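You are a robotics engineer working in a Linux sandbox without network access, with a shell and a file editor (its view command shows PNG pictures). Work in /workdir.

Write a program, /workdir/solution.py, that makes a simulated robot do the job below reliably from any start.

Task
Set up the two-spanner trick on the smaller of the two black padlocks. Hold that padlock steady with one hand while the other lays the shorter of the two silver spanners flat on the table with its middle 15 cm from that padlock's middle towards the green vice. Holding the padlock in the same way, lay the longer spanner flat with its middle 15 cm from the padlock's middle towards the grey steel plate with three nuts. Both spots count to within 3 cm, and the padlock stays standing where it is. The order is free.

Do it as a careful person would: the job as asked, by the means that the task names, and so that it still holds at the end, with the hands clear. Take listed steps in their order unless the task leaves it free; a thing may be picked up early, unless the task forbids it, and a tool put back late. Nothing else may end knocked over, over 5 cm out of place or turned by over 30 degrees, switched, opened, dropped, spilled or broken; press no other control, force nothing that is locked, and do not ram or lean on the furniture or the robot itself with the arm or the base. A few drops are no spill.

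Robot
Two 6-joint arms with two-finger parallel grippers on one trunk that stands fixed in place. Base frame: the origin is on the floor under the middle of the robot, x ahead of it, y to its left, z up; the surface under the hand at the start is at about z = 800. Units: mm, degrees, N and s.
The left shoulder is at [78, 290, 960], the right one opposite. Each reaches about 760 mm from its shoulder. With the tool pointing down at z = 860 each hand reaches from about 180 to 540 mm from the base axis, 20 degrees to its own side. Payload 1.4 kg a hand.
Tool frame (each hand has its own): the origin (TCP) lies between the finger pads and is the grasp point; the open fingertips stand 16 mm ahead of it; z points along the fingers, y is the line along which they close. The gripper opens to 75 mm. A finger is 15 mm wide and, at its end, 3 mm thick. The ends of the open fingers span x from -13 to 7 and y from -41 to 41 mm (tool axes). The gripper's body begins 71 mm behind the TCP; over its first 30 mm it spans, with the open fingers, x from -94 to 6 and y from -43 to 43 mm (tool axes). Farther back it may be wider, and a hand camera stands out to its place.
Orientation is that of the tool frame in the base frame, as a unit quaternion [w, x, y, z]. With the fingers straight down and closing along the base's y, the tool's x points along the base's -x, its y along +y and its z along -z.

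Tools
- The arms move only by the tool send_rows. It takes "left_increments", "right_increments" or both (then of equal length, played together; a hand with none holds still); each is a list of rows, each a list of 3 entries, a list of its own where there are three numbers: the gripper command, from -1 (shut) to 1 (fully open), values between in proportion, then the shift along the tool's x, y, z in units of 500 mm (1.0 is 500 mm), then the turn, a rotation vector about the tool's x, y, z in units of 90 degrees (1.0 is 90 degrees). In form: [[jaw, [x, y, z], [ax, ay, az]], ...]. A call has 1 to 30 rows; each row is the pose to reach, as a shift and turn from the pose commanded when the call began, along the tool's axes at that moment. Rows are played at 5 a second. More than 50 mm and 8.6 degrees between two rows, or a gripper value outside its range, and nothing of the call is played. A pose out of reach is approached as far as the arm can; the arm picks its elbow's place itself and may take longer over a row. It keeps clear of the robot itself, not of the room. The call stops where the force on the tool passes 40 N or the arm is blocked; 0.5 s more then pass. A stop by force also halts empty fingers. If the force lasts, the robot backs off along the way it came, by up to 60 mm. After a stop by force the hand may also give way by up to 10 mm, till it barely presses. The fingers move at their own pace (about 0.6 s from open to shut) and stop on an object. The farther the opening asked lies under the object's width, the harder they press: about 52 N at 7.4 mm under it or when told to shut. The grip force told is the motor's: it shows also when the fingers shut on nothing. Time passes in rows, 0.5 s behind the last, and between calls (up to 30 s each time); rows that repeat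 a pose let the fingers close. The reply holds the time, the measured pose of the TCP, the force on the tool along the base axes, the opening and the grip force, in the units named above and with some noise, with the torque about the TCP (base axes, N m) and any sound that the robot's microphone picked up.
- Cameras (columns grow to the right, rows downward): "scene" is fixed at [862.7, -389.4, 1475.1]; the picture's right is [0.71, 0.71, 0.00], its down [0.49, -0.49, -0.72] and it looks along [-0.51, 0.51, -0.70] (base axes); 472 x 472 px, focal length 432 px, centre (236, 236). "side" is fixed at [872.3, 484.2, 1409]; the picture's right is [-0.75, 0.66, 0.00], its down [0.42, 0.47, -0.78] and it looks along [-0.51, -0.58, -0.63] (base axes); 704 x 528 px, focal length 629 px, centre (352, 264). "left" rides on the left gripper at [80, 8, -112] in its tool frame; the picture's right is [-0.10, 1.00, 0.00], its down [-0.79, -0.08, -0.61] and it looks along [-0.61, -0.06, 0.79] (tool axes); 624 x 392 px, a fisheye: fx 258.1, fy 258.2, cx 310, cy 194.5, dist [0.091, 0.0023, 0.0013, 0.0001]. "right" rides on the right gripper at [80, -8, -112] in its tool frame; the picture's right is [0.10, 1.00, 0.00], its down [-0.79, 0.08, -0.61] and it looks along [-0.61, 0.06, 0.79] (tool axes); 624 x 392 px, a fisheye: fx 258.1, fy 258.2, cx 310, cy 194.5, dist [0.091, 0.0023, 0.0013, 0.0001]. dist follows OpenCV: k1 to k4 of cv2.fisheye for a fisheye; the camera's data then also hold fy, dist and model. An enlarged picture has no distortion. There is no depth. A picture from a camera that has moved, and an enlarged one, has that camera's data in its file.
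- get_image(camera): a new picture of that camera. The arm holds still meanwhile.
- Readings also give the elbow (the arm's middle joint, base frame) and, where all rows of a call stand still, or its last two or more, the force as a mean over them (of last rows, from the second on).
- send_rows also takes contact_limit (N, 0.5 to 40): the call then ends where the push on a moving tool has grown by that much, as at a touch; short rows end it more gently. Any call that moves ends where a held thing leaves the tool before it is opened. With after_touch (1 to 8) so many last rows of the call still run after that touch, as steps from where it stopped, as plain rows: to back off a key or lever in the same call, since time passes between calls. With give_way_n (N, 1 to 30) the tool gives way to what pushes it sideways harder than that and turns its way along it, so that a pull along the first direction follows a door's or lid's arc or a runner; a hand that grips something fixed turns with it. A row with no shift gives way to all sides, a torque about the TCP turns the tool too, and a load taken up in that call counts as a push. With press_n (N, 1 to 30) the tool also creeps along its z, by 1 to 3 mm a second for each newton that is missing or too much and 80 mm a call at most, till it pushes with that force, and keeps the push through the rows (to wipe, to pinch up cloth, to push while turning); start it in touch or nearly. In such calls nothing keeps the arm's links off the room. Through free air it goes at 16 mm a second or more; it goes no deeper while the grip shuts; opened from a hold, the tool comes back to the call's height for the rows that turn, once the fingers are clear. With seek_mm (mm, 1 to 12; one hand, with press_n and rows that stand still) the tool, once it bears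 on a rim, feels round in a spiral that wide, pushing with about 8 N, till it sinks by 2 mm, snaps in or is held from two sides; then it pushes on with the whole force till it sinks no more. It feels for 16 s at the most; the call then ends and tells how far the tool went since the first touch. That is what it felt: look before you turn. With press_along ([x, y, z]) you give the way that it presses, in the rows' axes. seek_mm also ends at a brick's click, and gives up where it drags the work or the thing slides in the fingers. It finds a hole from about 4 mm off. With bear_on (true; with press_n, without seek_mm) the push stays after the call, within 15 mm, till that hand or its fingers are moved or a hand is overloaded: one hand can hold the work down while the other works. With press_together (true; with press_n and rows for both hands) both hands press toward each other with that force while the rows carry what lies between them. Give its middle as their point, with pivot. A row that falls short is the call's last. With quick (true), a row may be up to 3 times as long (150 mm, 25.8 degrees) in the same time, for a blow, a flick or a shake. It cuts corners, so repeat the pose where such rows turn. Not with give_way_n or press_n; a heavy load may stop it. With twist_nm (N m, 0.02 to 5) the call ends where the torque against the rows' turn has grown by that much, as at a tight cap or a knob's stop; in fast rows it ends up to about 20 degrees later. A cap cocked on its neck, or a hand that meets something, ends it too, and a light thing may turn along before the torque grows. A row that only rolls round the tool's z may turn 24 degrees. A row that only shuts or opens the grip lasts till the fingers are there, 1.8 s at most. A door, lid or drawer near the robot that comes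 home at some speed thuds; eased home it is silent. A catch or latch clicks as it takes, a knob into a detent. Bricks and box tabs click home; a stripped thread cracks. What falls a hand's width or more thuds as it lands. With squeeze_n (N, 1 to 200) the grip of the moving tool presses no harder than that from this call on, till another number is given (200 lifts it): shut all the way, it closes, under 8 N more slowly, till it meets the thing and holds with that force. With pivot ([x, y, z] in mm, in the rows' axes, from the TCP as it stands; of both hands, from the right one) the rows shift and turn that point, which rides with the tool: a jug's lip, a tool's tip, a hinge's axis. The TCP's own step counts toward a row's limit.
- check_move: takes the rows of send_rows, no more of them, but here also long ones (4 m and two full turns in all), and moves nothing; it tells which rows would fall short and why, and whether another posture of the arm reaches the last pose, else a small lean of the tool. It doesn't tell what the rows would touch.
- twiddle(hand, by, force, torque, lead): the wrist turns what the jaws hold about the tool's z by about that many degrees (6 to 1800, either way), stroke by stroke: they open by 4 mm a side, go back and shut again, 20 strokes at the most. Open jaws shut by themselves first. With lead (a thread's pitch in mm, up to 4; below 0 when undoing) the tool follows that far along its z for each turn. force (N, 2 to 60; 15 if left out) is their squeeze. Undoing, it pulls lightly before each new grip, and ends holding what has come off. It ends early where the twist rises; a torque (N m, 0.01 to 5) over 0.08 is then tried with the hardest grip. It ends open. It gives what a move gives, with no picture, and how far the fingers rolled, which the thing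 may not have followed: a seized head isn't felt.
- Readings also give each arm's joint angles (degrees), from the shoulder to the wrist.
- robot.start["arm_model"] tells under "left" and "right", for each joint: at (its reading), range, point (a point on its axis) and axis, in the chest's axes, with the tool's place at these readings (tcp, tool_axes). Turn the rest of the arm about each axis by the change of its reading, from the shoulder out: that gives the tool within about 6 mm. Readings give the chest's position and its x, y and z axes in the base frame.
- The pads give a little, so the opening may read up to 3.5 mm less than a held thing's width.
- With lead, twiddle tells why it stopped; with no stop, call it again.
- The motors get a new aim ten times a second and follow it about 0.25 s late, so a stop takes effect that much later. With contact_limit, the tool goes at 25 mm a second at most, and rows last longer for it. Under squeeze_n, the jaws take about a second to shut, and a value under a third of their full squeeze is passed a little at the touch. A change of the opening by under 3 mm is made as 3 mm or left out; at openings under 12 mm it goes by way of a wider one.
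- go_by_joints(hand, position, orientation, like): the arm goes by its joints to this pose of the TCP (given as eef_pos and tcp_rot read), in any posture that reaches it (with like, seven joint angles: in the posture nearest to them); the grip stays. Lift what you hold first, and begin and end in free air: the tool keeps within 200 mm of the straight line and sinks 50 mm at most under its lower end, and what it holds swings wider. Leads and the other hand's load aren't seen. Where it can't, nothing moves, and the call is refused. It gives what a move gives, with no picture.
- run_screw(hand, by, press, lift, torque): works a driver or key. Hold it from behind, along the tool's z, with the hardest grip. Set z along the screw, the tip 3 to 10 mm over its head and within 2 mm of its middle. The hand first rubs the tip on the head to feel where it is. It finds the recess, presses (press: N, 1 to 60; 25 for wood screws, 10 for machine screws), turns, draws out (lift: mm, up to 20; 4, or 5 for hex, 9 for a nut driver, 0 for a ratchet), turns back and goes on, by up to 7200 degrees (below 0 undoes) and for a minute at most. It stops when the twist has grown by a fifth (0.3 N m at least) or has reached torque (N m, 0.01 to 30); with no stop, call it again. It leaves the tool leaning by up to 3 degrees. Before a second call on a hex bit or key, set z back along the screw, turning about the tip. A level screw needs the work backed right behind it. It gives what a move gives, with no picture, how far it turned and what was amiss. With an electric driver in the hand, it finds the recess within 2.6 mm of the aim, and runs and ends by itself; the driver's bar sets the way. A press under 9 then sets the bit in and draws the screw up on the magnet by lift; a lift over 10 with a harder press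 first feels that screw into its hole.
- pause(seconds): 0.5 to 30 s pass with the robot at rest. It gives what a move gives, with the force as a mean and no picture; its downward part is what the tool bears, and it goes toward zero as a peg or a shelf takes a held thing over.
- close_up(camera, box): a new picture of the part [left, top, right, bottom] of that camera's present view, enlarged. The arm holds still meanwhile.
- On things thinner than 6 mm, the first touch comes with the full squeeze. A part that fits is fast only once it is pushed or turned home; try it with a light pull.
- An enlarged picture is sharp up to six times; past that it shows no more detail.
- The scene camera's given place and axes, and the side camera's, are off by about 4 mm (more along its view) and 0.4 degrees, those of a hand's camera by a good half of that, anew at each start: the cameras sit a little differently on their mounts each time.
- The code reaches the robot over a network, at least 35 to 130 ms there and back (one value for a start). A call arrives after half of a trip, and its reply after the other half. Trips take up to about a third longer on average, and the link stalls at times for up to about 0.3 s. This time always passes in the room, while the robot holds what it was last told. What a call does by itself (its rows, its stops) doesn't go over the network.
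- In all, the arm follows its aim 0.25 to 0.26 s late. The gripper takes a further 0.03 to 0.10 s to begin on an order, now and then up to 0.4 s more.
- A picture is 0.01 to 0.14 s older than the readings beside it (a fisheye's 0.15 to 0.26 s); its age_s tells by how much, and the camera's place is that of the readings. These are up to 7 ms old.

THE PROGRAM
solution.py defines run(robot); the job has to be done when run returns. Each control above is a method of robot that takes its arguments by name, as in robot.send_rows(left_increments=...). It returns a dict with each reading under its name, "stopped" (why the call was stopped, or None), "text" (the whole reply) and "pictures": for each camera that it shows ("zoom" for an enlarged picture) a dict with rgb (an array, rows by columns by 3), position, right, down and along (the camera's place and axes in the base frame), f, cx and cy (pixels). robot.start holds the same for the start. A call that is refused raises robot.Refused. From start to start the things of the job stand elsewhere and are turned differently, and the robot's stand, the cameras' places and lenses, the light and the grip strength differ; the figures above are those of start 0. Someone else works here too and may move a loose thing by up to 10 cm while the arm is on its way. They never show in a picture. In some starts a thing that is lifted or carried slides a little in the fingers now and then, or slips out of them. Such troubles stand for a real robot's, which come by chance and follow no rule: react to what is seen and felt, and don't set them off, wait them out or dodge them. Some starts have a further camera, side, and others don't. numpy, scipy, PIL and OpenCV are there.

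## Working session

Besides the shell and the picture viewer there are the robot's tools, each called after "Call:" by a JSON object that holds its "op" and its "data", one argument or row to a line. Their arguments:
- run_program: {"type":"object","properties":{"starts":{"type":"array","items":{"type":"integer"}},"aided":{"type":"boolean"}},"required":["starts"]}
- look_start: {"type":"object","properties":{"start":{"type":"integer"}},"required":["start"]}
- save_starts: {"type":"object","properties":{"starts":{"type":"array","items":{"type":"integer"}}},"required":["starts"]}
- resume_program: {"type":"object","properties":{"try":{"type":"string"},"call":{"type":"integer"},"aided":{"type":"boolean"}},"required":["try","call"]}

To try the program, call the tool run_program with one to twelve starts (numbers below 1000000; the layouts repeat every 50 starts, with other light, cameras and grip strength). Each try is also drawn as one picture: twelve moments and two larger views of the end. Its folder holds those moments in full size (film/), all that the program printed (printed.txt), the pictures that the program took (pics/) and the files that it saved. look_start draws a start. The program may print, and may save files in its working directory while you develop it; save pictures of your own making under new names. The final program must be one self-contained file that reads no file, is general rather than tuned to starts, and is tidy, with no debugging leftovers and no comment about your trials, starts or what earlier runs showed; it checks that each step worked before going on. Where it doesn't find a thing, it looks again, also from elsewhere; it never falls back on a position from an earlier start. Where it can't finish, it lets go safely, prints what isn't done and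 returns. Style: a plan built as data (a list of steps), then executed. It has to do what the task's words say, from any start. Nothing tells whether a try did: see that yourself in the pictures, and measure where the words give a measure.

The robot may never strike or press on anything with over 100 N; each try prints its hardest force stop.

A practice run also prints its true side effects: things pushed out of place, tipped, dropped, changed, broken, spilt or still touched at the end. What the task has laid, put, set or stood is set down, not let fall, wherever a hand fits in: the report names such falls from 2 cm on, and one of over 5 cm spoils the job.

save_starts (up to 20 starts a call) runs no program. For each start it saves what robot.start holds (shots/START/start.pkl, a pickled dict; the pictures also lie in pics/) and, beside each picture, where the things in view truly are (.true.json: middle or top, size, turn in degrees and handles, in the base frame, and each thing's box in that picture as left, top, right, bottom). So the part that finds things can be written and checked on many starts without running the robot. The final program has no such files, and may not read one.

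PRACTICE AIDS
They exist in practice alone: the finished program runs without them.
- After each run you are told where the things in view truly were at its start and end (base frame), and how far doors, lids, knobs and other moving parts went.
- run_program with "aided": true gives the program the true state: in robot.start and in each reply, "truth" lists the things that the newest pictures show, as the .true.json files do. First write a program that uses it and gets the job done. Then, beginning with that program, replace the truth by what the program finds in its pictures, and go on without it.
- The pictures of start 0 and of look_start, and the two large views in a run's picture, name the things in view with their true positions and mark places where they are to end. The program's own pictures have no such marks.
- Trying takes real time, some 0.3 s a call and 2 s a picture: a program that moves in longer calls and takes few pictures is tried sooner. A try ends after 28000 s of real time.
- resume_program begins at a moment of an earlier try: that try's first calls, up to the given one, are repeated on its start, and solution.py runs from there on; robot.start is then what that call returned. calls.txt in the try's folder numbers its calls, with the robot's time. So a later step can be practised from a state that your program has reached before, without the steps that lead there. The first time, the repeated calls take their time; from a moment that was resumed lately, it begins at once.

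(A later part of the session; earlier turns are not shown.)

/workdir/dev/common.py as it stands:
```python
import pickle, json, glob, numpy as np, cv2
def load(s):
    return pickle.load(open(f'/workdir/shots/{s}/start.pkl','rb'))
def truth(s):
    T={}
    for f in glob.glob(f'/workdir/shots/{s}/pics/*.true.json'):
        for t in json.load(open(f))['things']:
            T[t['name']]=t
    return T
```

View /workdir/dev/m_scene0.jpg

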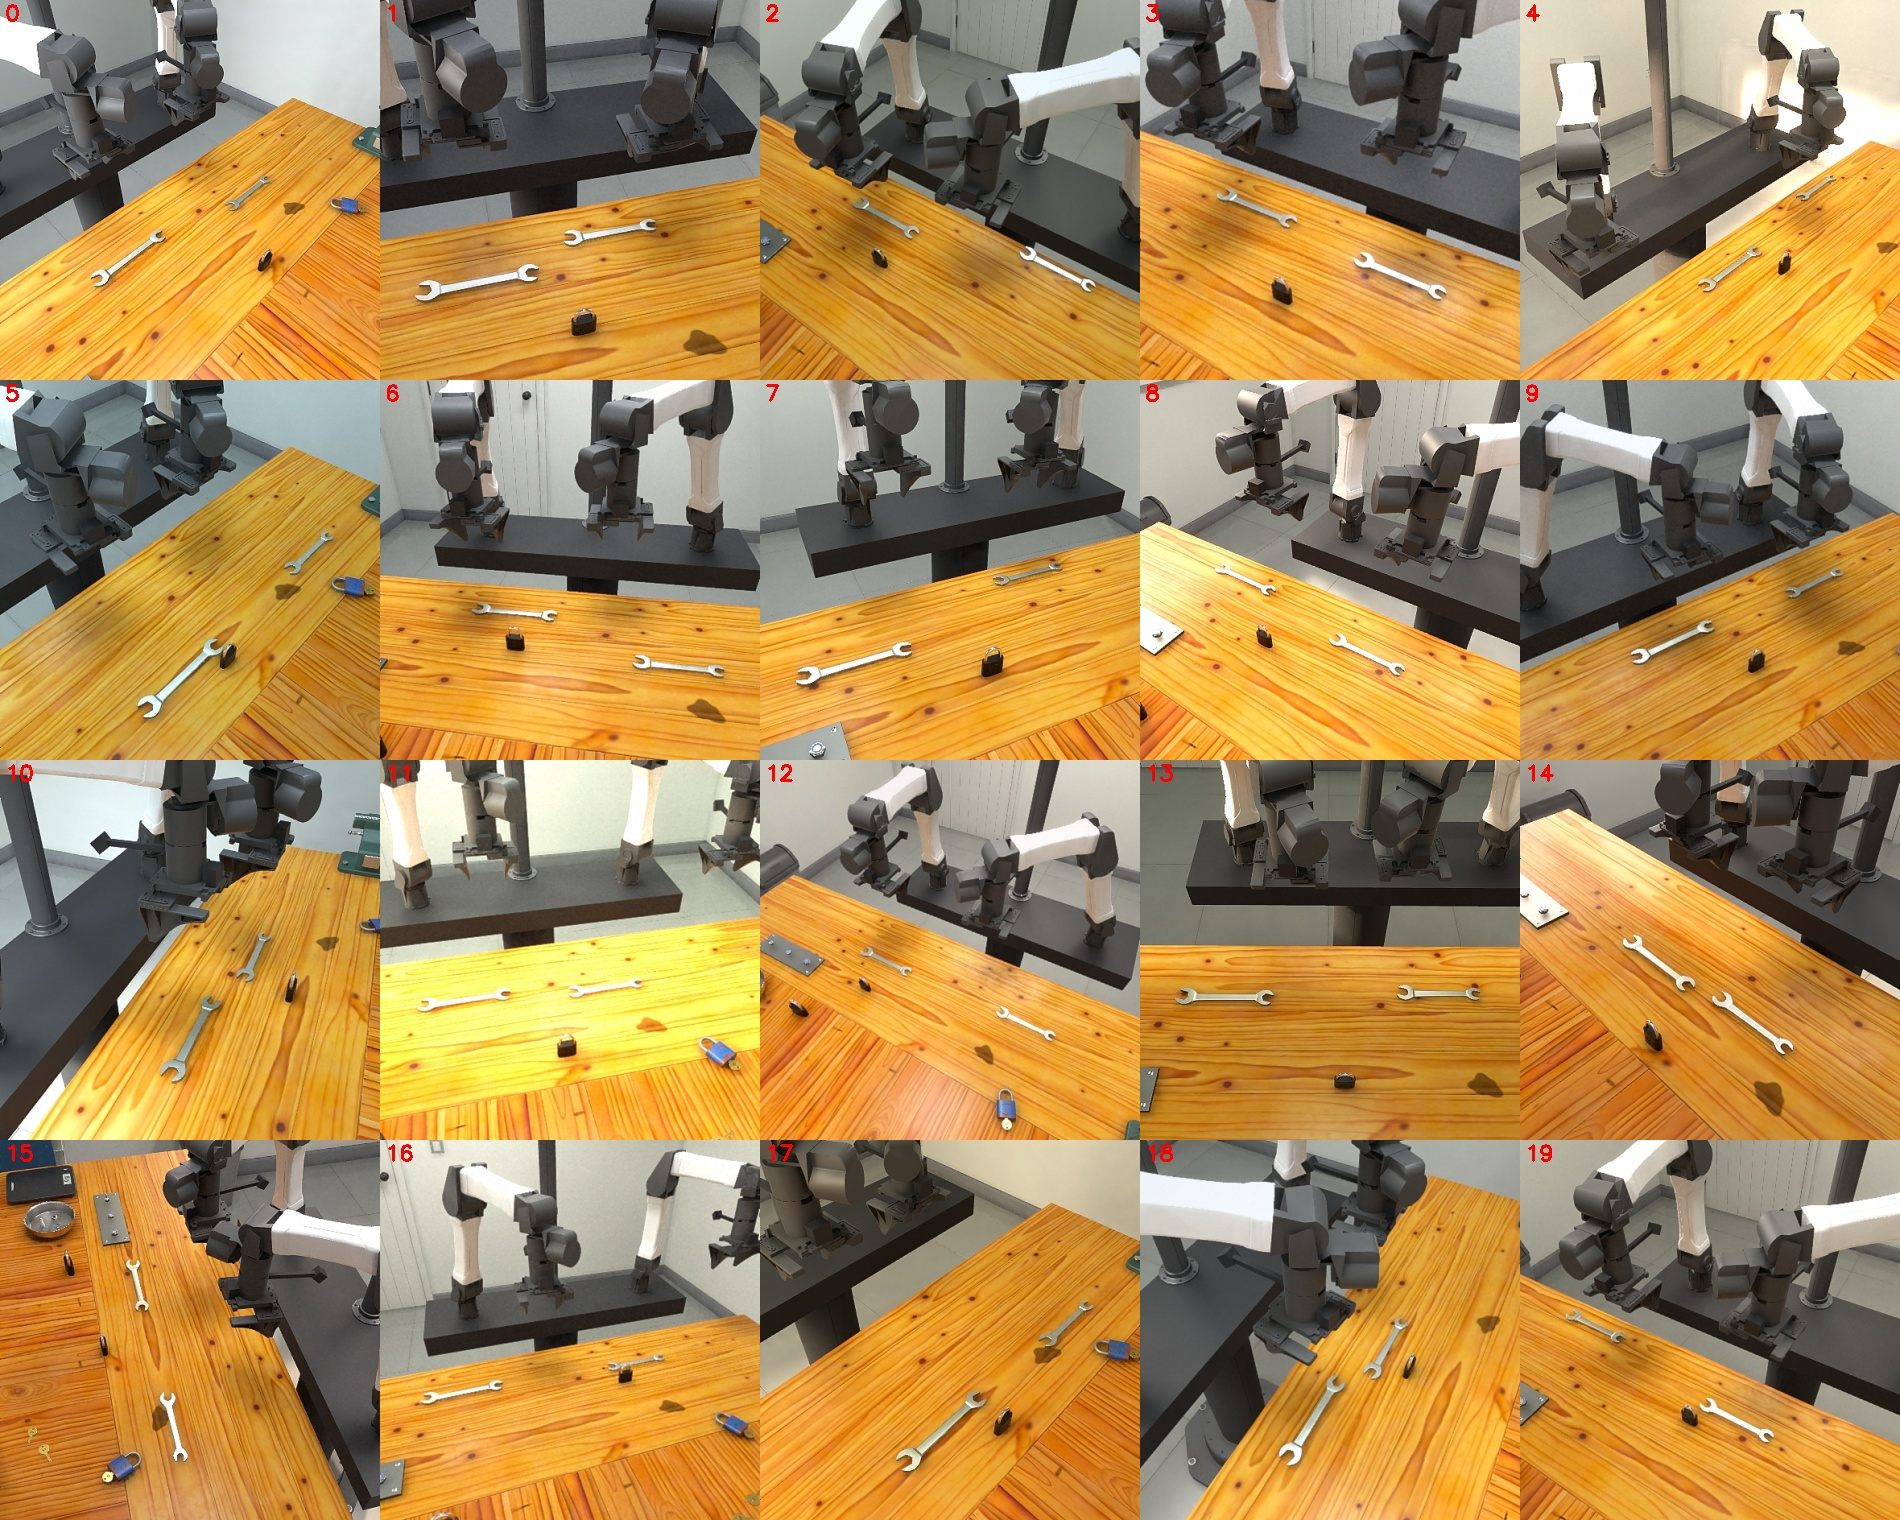

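View /workdir/dev/m_side0.jpg

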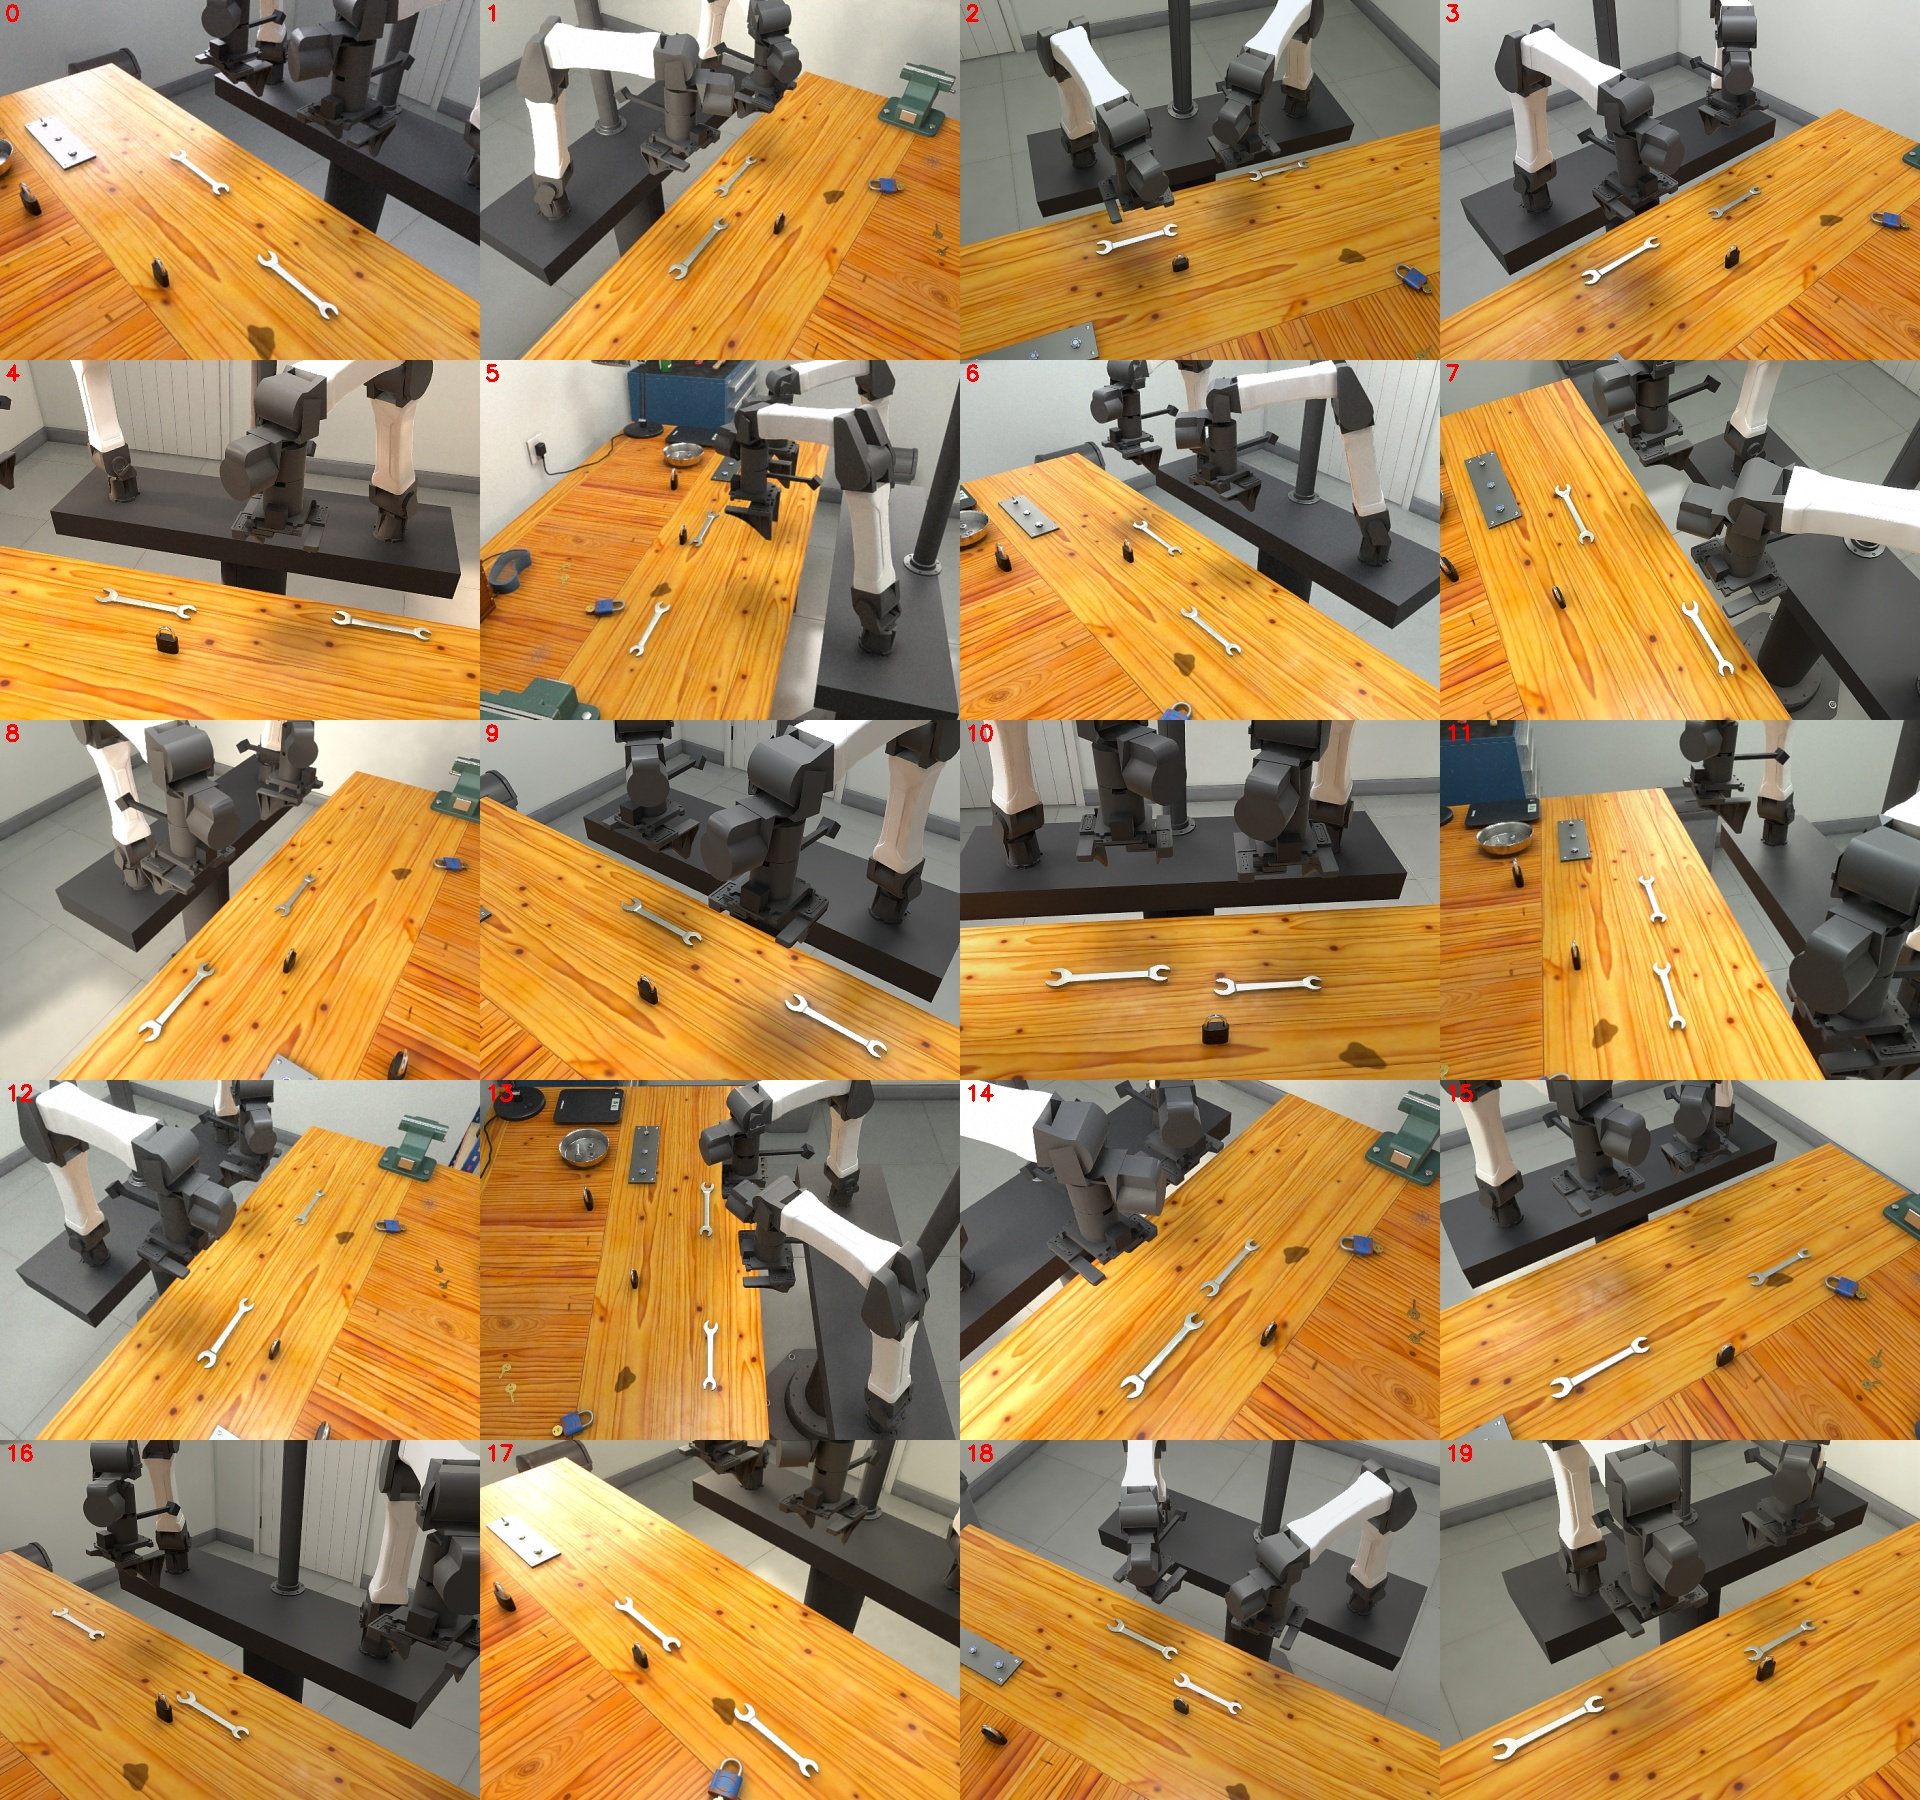

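```bash
cd /workdir; ls runs/*; cat runs/002_start1/pics/*.json | head -c 1500
```

```text
pics
{"position": [229.4, 133.3, 1101.9], "right": [0.1013, 0.9949, -0.0043], "down": [0.7832, -0.077, 0.6171], "along": [0.6136, -0.0658, -0.787], "f": 258.1, "cx": 310.0, "cy": 194.5, "fy": 258.2, "dist": [0.091, 0.0023, 0.0013, 0.0001], "model": "fisheye", "age_s": 0.231}{"position": [210.4, -173.5, 1143.5], "right": [-0.0959, 0.9953, 0.01], "down": [0.7829, 0.0692, 0.6182], "along": [0.6146, 0.0671, -0.786], "f": 258.1, "cx": 310.0, "cy": 194.5, "fy": 258.2, "dist": [0.091, 0.0023, 0.0013, 0.0001], "model": "fisheye", "age_s": 0.202}{"position": [863.8, -140.3, 1467.7], "right": [0.2312, 0.9729, 0.0], "down": [0.6725, -0.1598, -0.7226], "along": [-0.7031, 0.1671, -0.6912], "f": 597.2, "cx": 236.0, "cy": 236.0, "age_s": 0.098}{"position": [799.4, -732.1, 1697.3], "right": [0.8325, 0.5541, 0.0], "down": [0.3852, -0.5787, -0.7188], "along": [-0.3983, 0.5984, -0.6952], "f": 725.3, "cx": 352.0, "cy": 264.0, "age_s": 0.082}
```

View /workdir/runs/002_start1/pics/000_side.png

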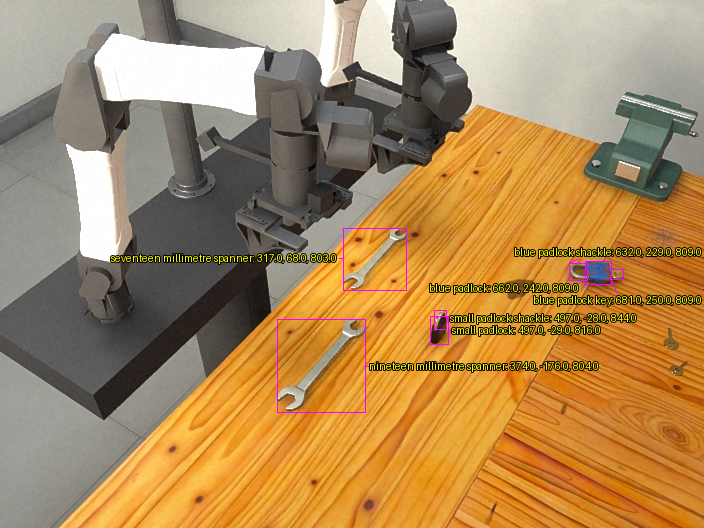

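```bash
cd /workdir/dev; cat >> common.py <<'E'
from scipy.spatial.transform import Rotation as Rot
def cam_R(p): return np.array([p['right'],p['down'],p['along']],float).T
def project(p,P,R=None,C=None):
    R=cam_R(p) if R is None else R; C=np.array(p['position']) if C is None else C
    q=(np.asarray(P,float)-C)@R
    if p.get('model')=='fisheye':
        r=np.hypot(q[...,0],q[...,1])+1e-9; th=np.arctan2(r,q[...,2]); k=p['dist']; t2=th*th
        td=th*(1+t2*(k[0]+t2*(k[1]+t2*(k[2]+t2*k[3]))))
        return np.stack([p['f']*td*q[...,0]/r+p['cx'],p['fy']*td*q[...,1]/r+p['cy']],-1)
    z=np.where(q[...,2]>1,q[...,2],1e-3)
    return np.stack([p['f']*q[...,0]/z+p['cx'],p['f']*q[...,1]/z+p['cy']],-1)
def ortho(p,x0=150,x1=1000,y0=-850,y1=800,res=1.0,z=800,R=None,C=None):
    xs=np.arange(x1,x0,-res); ys=np.arange(y1,y0,-res)
    X,Y=np.meshgrid(xs,ys,indexing='ij')
    uv=project(p,np.stack([X,Y,np.full_like(X,z)],-1),R,C).astype(np.float32)-0.5
    return cv2.remap(p['rgb'],uv[...,0],uv[...,1],cv2.INTER_CUBIC)
E
python3 - <<'E'
from common import *
d=load(0)
ims=[ortho(d['pictures'][c],res=1.7) for c in ('scene','side','left','right')]
cv2.imwrite('o.jpg',np.vstack([np.hstack(ims[:2]),np.hstack(ims[2:])])[:,:,::-1])
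for s in range(50):
    T=truth(s); tb=np.array(T['wooden table top']['top'][:2]); P=np.array(T['small padlock']['centre'][:2])
    S=np.array(T['seventeen millimetre spanner']['centre'][:2]);L=np.array(T['nineteen millimetre spanner']['centre'][:2])
    u=lambda v:v/np.linalg.norm(v)
    ts=P+150*u(tb+[-55,690]-P); tl=P+150*u(tb+[-105,-440]-P)
    bl=np.array([60,300]);br=np.array([60,-300]); n=np.linalg.norm
    print(s,'padL %d padR %d | S %d->%d | L %d->%d | dS %d dL %d plate %d'%(n(P-bl),n(P-br),n(S-bl),n(ts-bl),n(L-br),n(tl-br),n(S-P),n(L-P),n(tb+[-105,-440]-P)), '  ***' if max(n(P-bl),n(P-br))>665 else '')
E
```

```text
0 padL 655 padR 693 | S 444->614 | L 398->621 | dS 233 dL 304 plate 533   ***
1 padL 547 padR 514 | S 346->502 | L 337->472 | dS 204 dL 191 plate 565 
2 padL 570 padR 385 | S 186->487 | L 257->398 | dS 395 dL 132 plate 358 
3 padL 525 padR 471 | S 315->465 | L 244->431 | dS 213 dL 243 plate 449 
4 padL 511 padR 442 | S 220->461 | L 319->422 | dS 382 dL 123 plate 505 
5 padL 612 padR 584 | S 474->556 | L 513->529 | dS 353 dL 90 plate 512 
6 padL 582 padR 436 | S 417->511 | L 322->443 | dS 327 dL 114 plate 382 
7 padL 724 padR 524 | S 408->644 | L 422->536 | dS 316 dL 233 plate 384   ***
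8 padL 710 padR 398 | S 492->613 | L 311->468 | dS 222 dL 233 plate 322   ***
9 padL 466 padR 511 | S 249->431 | L 324->447 | dS 313 dL 188 plate 532 
10 padL 484 padR 529 | S 354->447 | L 324->462 | dS 133 dL 210 plate 530 
11 padL 609 padR 613 | S 410->559 | L 363->548 | dS 203 dL 267 plate 544 
12 padL 755 padR 493 | S 377->659 | L 376->515 | dS 493 dL 117 plate 317   ***
13 padL 661 padR 595 | S 391->604 | L 366->558 | dS 280 dL 305 plate 471 
14 padL 599 padR 589 | S 426->536 | L 410->517 | dS 173 dL 192 plate 532 
15 padL 663 padR 588 | S 444->583 | L 429->525 | dS 275 dL 232 plate 518 
16 padL 442 padR 532 | S 357->442 | L 301->467 | dS 89 dL 421 plate 675 
17 padL 687 padR 641 | S 536->628 | L 548->590 | dS 298 dL 102 plate 539   ***
18 padL 514 padR 555 | S 441->496 | L 359->511 | dS 72 dL 217 plate 540 
19 padL 540 padR 402 | S 442->476 | L 304->408 | dS 100 dL 397 plate 458 
20 padL 678 padR 605 | S 408->595 | L 363->538 | dS 278 dL 302 plate 522   ***
21 padL 671 padR 668 | S 437->621 | L 587->606 | dS 353 dL 111 plate 537   ***
22 padL 551 padR 434 | S 387->490 | L 211->429 | dS 216 dL 318 plate 461 
23 padL 566 padR 572 | S 264->523 | L 369->515 | dS 306 dL 222 plate 546 
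24 padL 629 padR 570 | S 498->577 | L 408->538 | dS 154 dL 192 plate 482 
25 padL 566 padR 484 | S 487->511 | L 281->457 | dS 275 dL 204 plate 524 
26 padL 492 padR 394 | S 219->442 | L 304->383 | dS 342 dL 279 plate 551 
27 padL 657 padR 653 | S 370->597 | L 256->581 | dS 288 dL 488 plate 539 
28 padL 567 padR 581 | S 443->526 | L 288->521 | dS 291 dL 317 plate 553 
29 padL 504 padR 475 | S 274->452 | L 348->427 | dS 235 dL 154 plate 521 
30 padL 607 padR 370 | S 401->527 | L 293->410 | dS 206 dL 243 plate 426 
31 padL 701 padR 713 | S 404->647 | L 477->641 | dS 313 dL 236 plate 559   ***
32 padL 681 padR 588 | S 346->618 | L 362->557 | dS 340 dL 371 plate 491   ***
33 padL 518 padR 556 | S 351->490 | L 361->497 | dS 170 dL 225 plate 577 
34 padL 689 padR 686 | S 526->635 | L 452->620 | dS 163 dL 274 plate 539   ***
35 padL 543 padR 530 | S 417->503 | L 261->482 | dS 136 dL 352 plate 581 
36 padL 635 padR 605 | S 378->576 | L 452->546 | dS 270 dL 409 plate 510 
37 padL 529 padR 512 | S 333->503 | L 336->480 | dS 266 dL 262 plate 590 
38 padL 672 padR 578 | S 326->608 | L 477->551 | dS 386 dL 176 plate 392   ***
39 padL 643 padR 622 | S 478->583 | L 310->558 | dS 174 dL 314 plate 520 
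40 padL 476 padR 547 | S 325->462 | L 306->484 | dS 184 dL 248 plate 607 
41 padL 641 padR 629 | S 328->571 | L 478->550 | dS 324 dL 156 plate 536 
42 padL 597 padR 542 | S 392->529 | L 361->486 | dS 265 dL 198 plate 538 
43 padL 602 padR 476 | S 374->543 | L 412->481 | dS 232 dL 84 plate 444 
44 padL 670 padR 595 | S 382->600 | L 422->545 | dS 287 dL 485 plate 512   ***
45 padL 632 padR 619 | S 412->575 | L 460->554 | dS 227 dL 172 plate 527 
46 padL 724 padR 514 | S 390->634 | L 223->513 | dS 335 dL 319 plate 374   ***
47 padL 658 padR 573 | S 473->599 | L 380->545 | dS 245 dL 240 plate 453 
48 padL 611 padR 467 | S 289->540 | L 410->462 | dS 322 dL 416 plate 416 
49 padL 414 padR 418 | S 264->376 | L 275->370 | dS 236 dL 282 plate 569 
```

View /workdir/dev/o.jpg

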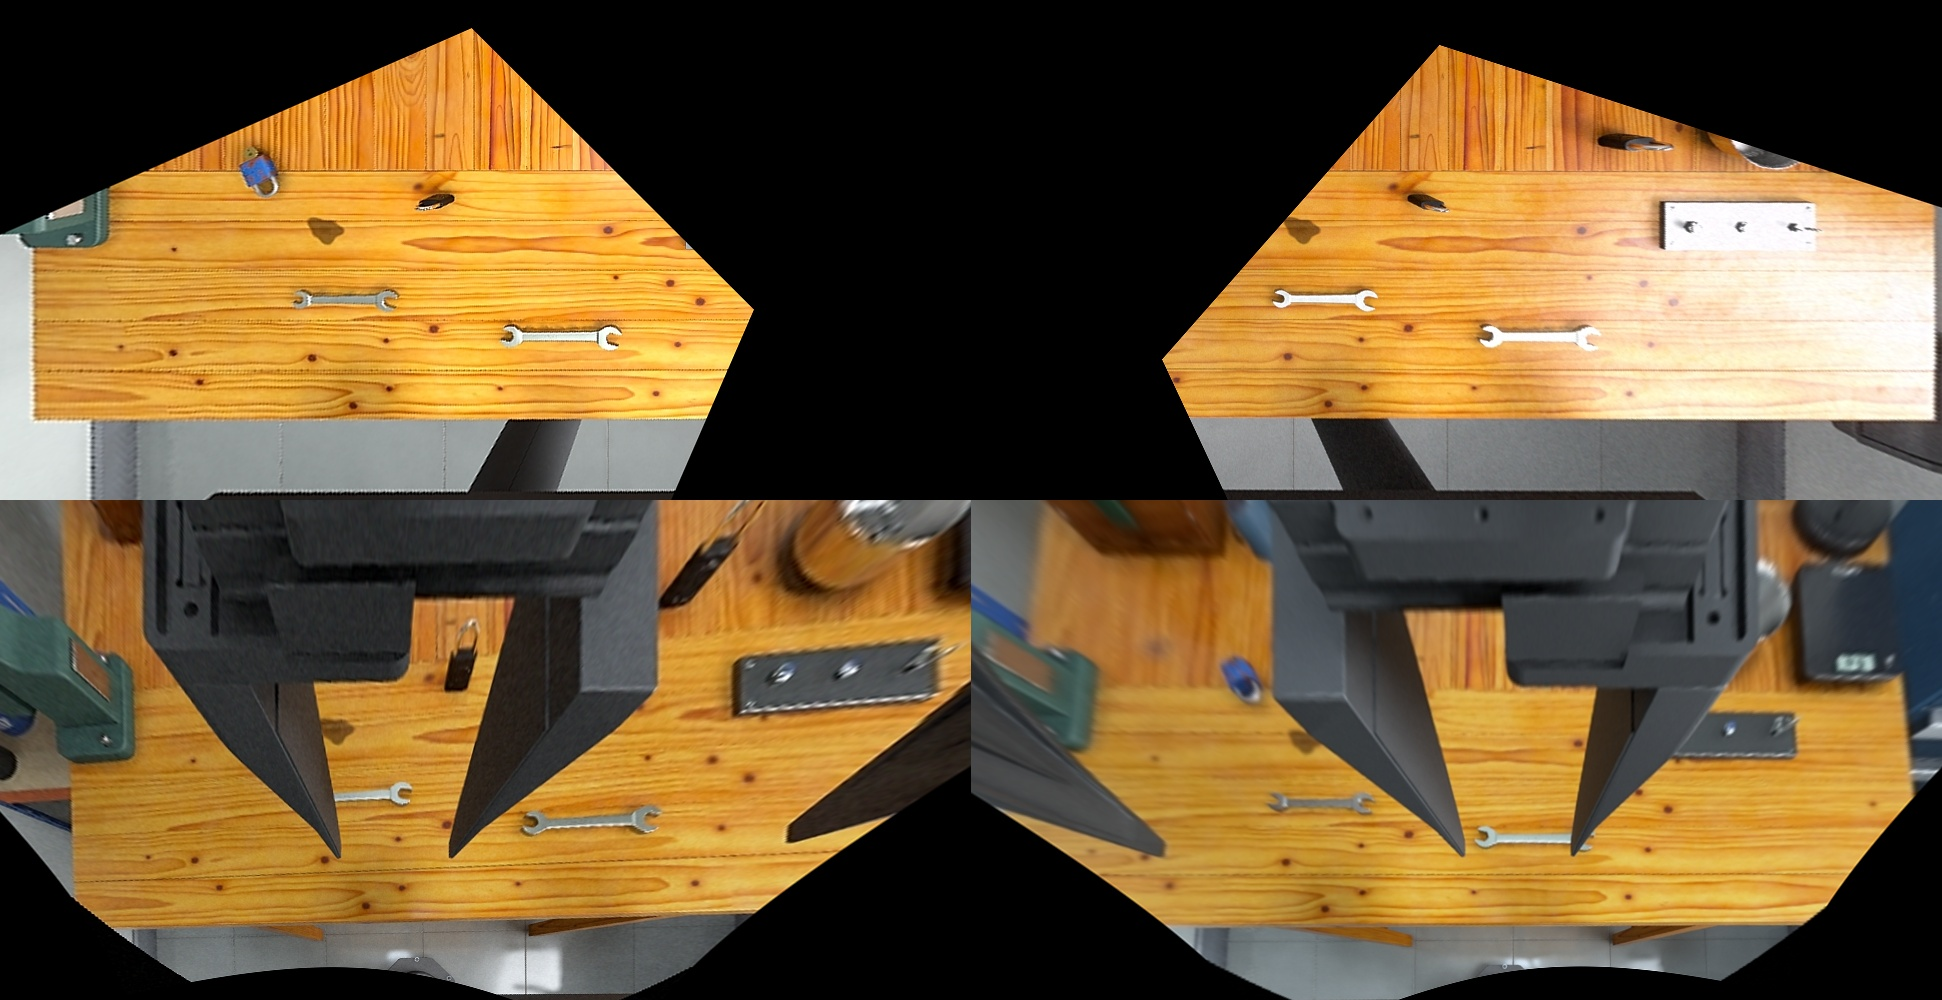

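```bash
cd /workdir/dev; python3 - <<'E'
from common import *
np.set_printoptions(precision=2,suppress=True,linewidth=150)
def fk(m,q,upto=7):
    R=np.eye(3);t=np.zeros(3)
    pts=[]
    for i in range(7):
        a=np.array(m['axis'][i]);p=np.array(m['point'][i])
        pts.append((R@p+t,R@a))
        if np.linalg.norm(a)<.5: continue
        Ri=Rot.from_rotvec(a/np.linalg.norm(a)*np.radians(q[i]-m['at'][i])).as_matrix()
        t=R@(p-Ri@p)+t;R=R@Ri
    return R@np.array(m['tcp'])+t,R@np.array(m['tool_axes']).T,pts
for s in (0,4,11):
  d=load(s)
  for h in ('left','right'):
    m=d['arm_model'][h]
    p,R,pts=fk(m,[0,0,0,90,0,90,0])
    print(s,h,p,R.T.ravel())
    print(np.array([np.r_[a,b] for a,b in pts]))
    if s: break
m=load(0)['arm_model']['left']
for q3 in (2,5,10,20,30,175):
    p,R,pts=fk(m,[0,0,0,q3,0,90,0]); print(q3,np.linalg.norm(pts[4][0]-pts[1][0]))
E
```

```text
0 left [565.28 299.96 280.02] [ 0.  0. -1. -0.  1.  0.  1.  0.  0.]
[[ 60.   300.   -40.9    0.     0.    -1.  ]
 [ 80.   300.01   0.    -0.     1.     0.  ]
 [ 80.   300.01   0.     0.     0.     0.  ]
 [ 79.97 300.01 264.01  -0.     1.    -0.  ]
 [324.96 299.99 324.04  -0.     1.     0.  ]
 [398.99 300.01 363.6   -0.    -0.     1.  ]
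 [434.26 300.04 324.07  -1.    -0.    -0.  ]]
0 right [ 565.36 -299.98  279.99] [-0.  0. -1.  0.  1.  0.  1.  0. -0.]
[[  60.   -300.    -40.9     0.      0.      1.  ]
 [  80.01 -300.02   -0.      0.      1.      0.  ]
 [  80.01 -300.02   -0.      0.      0.      0.  ]
 [  80.01 -300.02  263.95    0.      1.      0.  ]
 [ 325.02 -299.99  323.99    0.      1.     -0.  ]
 [ 399.01 -300.05  363.45   -0.      0.     -1.  ]
 [ 434.32 -300.06  323.99    1.      0.     -0.  ]]
4 left [565.23 299.99 280.07] [ 0. -0. -1.  0.  1. -0.  1. -0.  0.]
[[ 60.   300.   -40.9    0.     0.    -1.  ]
 [ 79.98 299.92   0.     0.     1.     0.  ]
 [ 79.98 299.92   0.     0.     0.     0.  ]
 [ 80.   299.93 263.98   0.     1.    -0.  ]
 [324.98 300.03 324.01   0.     1.     0.  ]
 [398.97 300.03 363.51  -0.     0.     1.  ]
 [434.28 299.98 324.04  -1.     0.    -0.  ]]
11 left [565.39 299.94 279.99] [-0.  0. -1.  0.  1.  0.  1. -0. -0.]
[[ 60.   300.   -40.9    0.     0.    -1.  ]
 [ 80.03 300.    -0.     0.     1.     0.  ]
 [ 80.03 300.    -0.     0.     0.     0.  ]
 [ 80.02 299.91 264.     0.     1.    -0.  ]
 [325.01 299.9  324.     0.     1.    -0.  ]
 [399.09 299.96 363.47  -0.     0.     1.  ]
 [434.31 300.02 324.    -1.     0.     0.  ]]
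2 513.5324410308391
5 514.7402165266292
10 515.9693394851436
20 515.4821209875952
30 511.07383114280896
175 84.93615996751859
```

```bash
cd /workdir/dev; cat > lib0.py <<'E'
import numpy as np, cv2, pickle
from scipy.spatial.transform import Rotation as Rot
SIDE={'left':1,'right':-1}
def rx(a): a=np.radians(a);c,s=np.cos(a),np.sin(a);return np.array([[1,0,0],[0,c,-s],[0,s,c]])
def ry(a): a=np.radians(a);c,s=np.cos(a),np.sin(a);return np.array([[c,0,s],[0,1,0],[-s,0,c]])
def rz(a): a=np.radians(a);c,s=np.cos(a),np.sin(a);return np.array([[c,-s,0],[s,c,0],[0,0,1]])
R0=np.array([[0,0,1],[0,1,0],[-1,0,0.]])
def tool(yaw,tilt,roll=0): return rz(yaw)@ry(90-tilt)@R0@rz(roll)
def fk(hand,q):
    s=SIDE[hand]; A=rz(-s*q[0]); sh=np.array([60,300*s,960.])+A@[20,0,0]
    A=A@ry(q[1]); el=sh+A@[0,0,264]
    A=A@ry(q[3]-90); j4=el+A@[245,0,60]
    A=A@ry(q[4]); w=j4+A@[74,0,0]
    R=A@rz(s*(q[5]-90))@rx(-s*q[6])@R0
    return w+R@[44,0,166.3],R
def ik(hand,p,R):
    s=SIDE[hand]; w=p-R@[44,0,166.3]-[60,300*s,960]
    al=np.degrees(np.arctan2(w[1],w[0])); M=rz(-al)@R@R0.T
    ga=np.degrees(np.arcsin(np.clip(M[1,0],-1,1))); th=np.degrees(np.arctan2(-M[2,0],M[0,0])); ro=np.degrees(np.arctan2(-M[1,2],M[1,1]))
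    r=np.hypot(w[0],w[1])-20-74*np.cos(np.radians(th)); z=w[2]+74*np.sin(np.radians(th))
    d=np.hypot(r,z); L1,L2=264,np.hypot(245,60)
    bend=np.degrees(np.arccos(np.clip((d*d-L1*L1-L2*L2)/(2*L1*L2),-1,1)))
    q1=np.degrees(np.arctan2(r,z)-np.arctan2(L2*np.sin(np.radians(bend)),L1+L2*np.cos(np.radians(bend))))
    q3=bend+13.76
    return np.array([-s*al,q1,0,q3,th-q1-q3+90,90+s*ga,-s*ro]),d
def pose(r,h):
    w,x,y,z=r[h+'_tcp_rot']; return np.array(r[h+'_eef_pos'],float),Rot.from_quat([x,y,z,w]).as_matrix()
class X:
    def __init__(s,robot):
        s.robot=robot; s.r=robot.start; s.log=[('start',robot.start,None)]
        s.cmd={h:pose(s.r,h) for h in SIDE}; s.jaw={h:1.0 for h in SIDE}
    def note(s,tag,r):
        s.log.append((tag,r,dict(s.cmd)))
    def move(s,h,p,R,jaw=None,step=30,hold=2,tag='move',**kw):
        p=np.array(p,float)
        if jaw is not None: s.jaw[h]=jaw
        p0,Rc=s.cmd[h]; rv=Rot.from_matrix(Rc.T@R).as_rotvec()
        n=int(max(1,np.ceil(np.linalg.norm(p-p0)/step),np.ceil(np.degrees(np.linalg.norm(rv))/7)))
        way=[(p0+(p-p0)*k/n,Rc@Rot.from_rotvec(rv*k/n).as_matrix()) for k in range(1,n+1)]+[(p,R)]*hold
        while way:
            part,way=way[:30],way[30:]; p0,Rc=s.cmd[h]
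            rows=[[s.jaw[h],(Rc.T@(a-p0)/500).tolist(),(Rot.from_matrix(Rc.T@b).as_rotvec()/(np.pi/2)).tolist()] for a,b in part]
            s.r=s.robot.send_rows(**{h+'_increments':rows},**kw); s.cmd[h]=part[-1]
            if s.r['stopped']: break
        s.note(tag,s.r)
        pm,Rm=pose(s.r,h)
        print(tag,h,'t',s.r['time_s'],'cmd',np.round(p,1),'meas-cmd',np.round(pm-p,1),np.round(np.degrees(Rot.from_matrix(Rm@R.T).as_rotvec()),1),'F',s.r[h+'_force'],'q',s.r[h+'_joint angles'],'fk-meas',np.round(fk(h,s.r[h+'_joint angles'])[0]-pm,1),'gap',s.r[h+'_finger_gap'],s.r[h+'_gripper_force'],s.r['stopped'],list(s.r.get('pictures',{})))
        return s.r
    def pic(s,cam,tag='pic'):
        r=s.robot.get_image(camera=cam); s.note(tag+':'+cam,r); return r
    def zoom(s,cam,P,half,tag='zoom'):
        p=s.robot.start['pictures'][cam]; q=np.array([p['right'],p['down'],p['along']])@(np.array(P)-p['position'])
        u,v=p['f']*q[0]/q[2]+p['cx'],p['f']*q[1]/q[2]+p['cy']; w=half*p['f']/q[2]
        H,W=p['rgb'].shape[:2]; u=np.clip(u,w,W-w); v=np.clip(v,w,H-w)
        r=s.robot.close_up(camera=cam,box=[int(u-w),int(v-w),int(u+w),int(v+w)]); s.note(tag+':'+cam,r); return r
    def save(s):
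        pickle.dump(s.log,open('log.pkl','wb'))
E
cat lib0.py > ../solution.py; cat >> ../solution.py <<'E'
def run(robot):
    x=X(robot)
    try:
        print([k for k in dir(robot) if not k.startswith('_')])
        r=x.zoom('side',[663,42,828],50); print(r['text']); print({k:(v if k!='rgb' else v.shape) for k,v in r['pictures']['zoom'].items()})
        x.zoom('scene',[663,42,828],50)
        x.zoom('side',[494,203,803],110)
        r=x.move('left',[330,330,990],tool(0,0)); print(r['text'])
        x.move('right',[480,-100,880],tool(20,10))
        x.pic('right'); x.zoom('side',[480,-100,960],160); x.zoom('scene',[480,-100,960],160)
        x.move('right',[520,-50,870],tool(40,45),jaw=0)
        x.pic('right'); x.zoom('side',[470,-100,930],160); x.zoom('scene',[470,-100,930],160)
        x.move('right',[560,-50,900],tool(40,70),jaw=-1)
        x.pic('right'); x.zoom('side',[490,-110,920],160); x.zoom('scene',[490,-110,920],160)
        x.move('right',[560,-50,900],tool(40,70,90),jaw=1)
        x.pic('right'); x.zoom('side',[490,-110,920],160); x.zoom('scene',[490,-110,920],160)
    finally: x.save()
E
python3 -c "
from lib0 import *
for h in SIDE:
  q=np.array([28,11,0,90,60,70,28.]);p,R=fk(h,q);print(p,ik(h,p,R))
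print(fk('left',[28.4, 10.8, 0.0, 90.4, 78.4, 89.6, 28.3]))
for a in (([480,-100,880],tool(20,10)),([520,-50,870],tool(40,45)),([560,-50,900],tool(40,70,90))): print(ik('right',np.array(a[0]),a[1]))
"
```

```text
[ 340.50612422   64.44967469 1007.60549482] (array([28.        , 11.        ,  0.        , 89.99921489, 60.00078511,
       70.        , 28.        ]), np.float64(406.2031511448428))
[ 340.50612422  -64.44967469 1007.60549482] (array([28.        , 11.        ,  0.        , 89.99921489, 60.00078511,
       70.        , 28.        ]), np.float64(406.2031511448428))
(array([299.69268746, 145.36551808, 990.1787996 ]), array([[-0.99999443,  0.00178303,  0.00282045],
       [ 0.00175628,  0.9999537 , -0.00946143],
       [-0.00283719, -0.00945642, -0.99995126]]))
(array([25.29893632, 47.58865861,  0.        , 59.29736164, 63.15585841,
       90.91887887,  5.21888151]), np.float64(476.0336399990981))
(array([26.27746648, 32.33468843,  0.        , 97.60398494,  5.89083652,
       80.34355458, -9.79658993]), np.float64(384.1913556824028))
(array([ 15.82995879,  38.08934596,   0.        , 112.34068282,
       -38.68080117,  67.3715662 ,  81.27349088]), np.float64(336.82321414633225))
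```

Call:
{"op": "run_program", "data": {
  "starts": [0],
  "aided": true
}}

```text
start 0: the program ran to its end; ended at 13 s after 20 calls; force stops 0; side effects: none; picture: runs/005_start0/film.png
truly, at the start (base frame, mm): small padlock middle [663.0, 42.0, 816.0], turned -90.0 degrees; seventeen millimetre spanner middle [494.0, 203.0, 803.0], turned -90.0 degrees; wooden table top top [725.0, -50.0, 800.0], turned -90.0 degrees; nineteen millimetre spanner middle [432.0, -157.0, 804.0], turned -90.0 degrees; small padlock shackle middle [663.0, 43.0, 844.0], slid to 0.1 (shut 0.0, open 8.0)
truly, at the end (base frame, mm): small padlock middle [663.0, 42.0, 816.0], turned -90.0 degrees; seventeen millimetre spanner middle [494.0, 203.0, 803.0], turned -90.0 degrees; wooden table top top [725.0, -50.0, 800.0], turned -90.0 degrees; nineteen millimetre spanner middle [432.0, -157.0, 804.0], turned -90.0 degrees; small padlock shackle middle [663.0, 43.0, 844.0], slid to 0.1 (shut 0.0, open 8.0); big padlock shackle middle [763.0, -284.0, 852.0], slid to 0.1 (shut 0.0, open 11.0); big padlock middle [763.0, -285.0, 819.0], turned -82.0 degrees; large lock nut middle [620.0, -405.0, 813.0], turned -90.0 degrees; blue padlock shackle middle [682.0, 329.0, 809.0], slid to 0.1 (shut 0.0, open 9.0); blue padlock middle [712.0, 342.0, 809.0], turned -65.0 degrees; small padlock key middle [889.0, 218.0, 801.0], turned -20.0 degrees; blue padlock key middle [731.0, 350.0, 809.0], turned -65.0 degrees; big padlock key middle [860.0, 269.0, 801.0], turned 20.0 degrees
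truly, parts that move: small padlock shackle slides from 0 (shut) to 8 (open) mm: 0.1 at the start, 0.1 to 0.1 on the way, 0.1 at the end; blue padlock shackle slides from 0 (shut) to 9 (open) mm: 0.1 at the start, 0.1 to 0.1 on the way, 0.1 at the end; big padlock shackle slides from 0 (shut) to 11 (open) mm: 0.1 at the start, 0.1 to 0.1 on the way, 0.1 at the end
['Refused', 'start']
6.14 times; it has an f, cx and cy of its own
{'position': array([ 872.3,  484.2, 1409. ]), 'right': array([-0.7499,  0.6615,  0.    ]), 'down': array([ 0.4173,  0.4731, -0.7759]), 'along': array([-0.5133, -0.5818, -0.6309]), 'f': 3859.7, 'cx': 1070.3, 'cy': -546.4, 'age_s': 0.032, 'rgb': (528, 704, 3)}
move left t 2.6 cmd [330. 330. 990.] meas-cmd [-1.  -0.3  0.4] [ 0.2 -0.1  0.1] F [-3.1, -0.6, -2.3] q [-5.3, 9.1, 0.0, 92.4, 78.4, 90.2, -5.2] fk-meas [-0.2 -0.2 -0.1] gap 75.0 0.1 None []
time_s: 2.6
left_eef_pos: [329.0, 329.7, 990.4]
left_tcp_rot: [0.001, -0.001, 1.0, 0.002]
left_force: [-3.1, -0.6, -2.3]
left_mean force: [-4.79, -0.85, -2.87]
left_torque: [0.03, -0.01, 0.06]
left_finger_gap: 75.0
left_gripper_force: 0.1
left_joint angles: [-5.3, 9.1, 0.0, 92.4, 78.4, 90.2, -5.2]
left_elbow: [120.9, 306.1, 1221.1]
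right_eef_pos: [301.3, -140.7, 988.9]
right_tcp_rot: [-0.002, -0.002, 1.0, 0.003]
right_force: [-0.2, 0.0, 0.6]
right_mean force: [0.0, 0.3, -0.02]
right_torque: [0.0, -0.02, 0.03]
right_finger_gap: 75.0
right_gripper_force: 0.1
right_joint angles: [29.0, 12.0, 0.0, 89.3, 78.8, 89.7, 28.8]
right_elbow: [124.8, -263.8, 1218.1]
left joints allow a turn about the tool's z of: [120.0, -130.0]
chest position: [-0.1, -0.0, 960.0]
chest axes: [[1.0, 0.0, 0.0], [0.0, 1.0, 0.0], [0.0, 0.0, 1.0]]
move right t 5.2 cmd [ 480. -100.  880.] meas-cmd [-3.2  0.5  3.6] [-0.1  0.1 -0.1] F [-5.8, -3.1, 0.1] q [25.5, 46.8, 0.0, 59.8, 63.5, 91.0, 5.6] fk-meas [ 0.1 -0.1  0.3] gap 75.0 0.1 None []
move right t 7.5 cmd [520. -50. 870.] meas-cmd [-0.6 -1.4 -6.2] [-0.6  1.1 -0.3] F [4.2, 2.9, -1.7] q [26.3, 33.2, 0.0, 96.9, 6.8, 80.7, -9.6] fk-meas [0.3 0.5 0.8] gap 38.1 0.2 None []
move right t 9.5 cmd [560. -50. 900.] meas-cmd [2.2 1.7 5.7] [-0.1 -0.6 -0.2] F [0.7, 0.1, 0.6] q [22.3, 31.4, 0.0, 110.6, -31.4, 73.7, -6.5] fk-meas [ 0.3 -0.3 -0.1] gap 0.0 39.9 None []
move right t 13.2 cmd [560. -50. 900.] meas-cmd [1.2 1.3 6.2] [-0.4 -0.6 -0.1] F [0.4, -0.1, 2.8] q [16.0, 37.3, 0.0, 111.9, -37.8, 67.7, 80.8] fk-meas [ 0.2 -0.1  0.4] gap 74.7 0.1 None []
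```

```bash
cd /workdir; ls runs/005_start0 runs/005_start0/pics | head -60; cat runs/005_start0/calls.txt | cut -c1-200 | head -8; cd dev; python3 - <<'E'
from common import *
L=pickle.load(open('/workdir/runs/005_start0/log.pkl','rb'))
Z=[r['pictures']['zoom']['rgb'] for t,r,c in L if t.startswith('zoom')]
f=lambda im:cv2.resize(im,(int(im.shape[1]*480/im.shape[0]),480))
cv2.imwrite('o.jpg',np.hstack([f(z) for z in Z[:3]])[:,:,::-1])
H=[r['pictures']['right']['rgb'] for t,r,c in L if t.startswith('pic')]
rows=[np.hstack([f(Z[3+2*i]),f(Z[4+2*i]),f(H[i])]) for i in range(4)]
cv2.imwrite('o2.jpg',np.vstack(rows)[:,:,::-1])
E
```

```text
runs/005_start0:
calls.txt
film
film.png
log.pkl
pics
printed.txt
solution.py

runs/005_start0/pics:
000_left.json
000_left.png
000_right.json
000_right.png
000_scene.json
000_scene.png
000_side.json
000_side.png
001_zoom.json
001_zoom.png
002_zoom.json
002_zoom.png
003_zoom.json
003_zoom.png
007_right.json
007_right.png
008_zoom.json
008_zoom.png
009_zoom.json
009_zoom.png
011_right.json
011_right.png
012_zoom.json
012_zoom.png
013_zoom.json
013_zoom.png
015_right.json
015_right.png
016_zoom.json
016_zoom.png
017_zoom.json
017_zoom.png
020_right.json
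020_right.png
021_zoom.json
021_zoom.png
022_zoom.json
022_zoom.png
1 0.1 s close_up
2 0.2 s close_up
3 0.2 s close_up
4 2.6 s send_rows
5 5.2 s send_rows
6 5.2 s get_image
7 5.3 s close_up
8 5.4 s close_up
```

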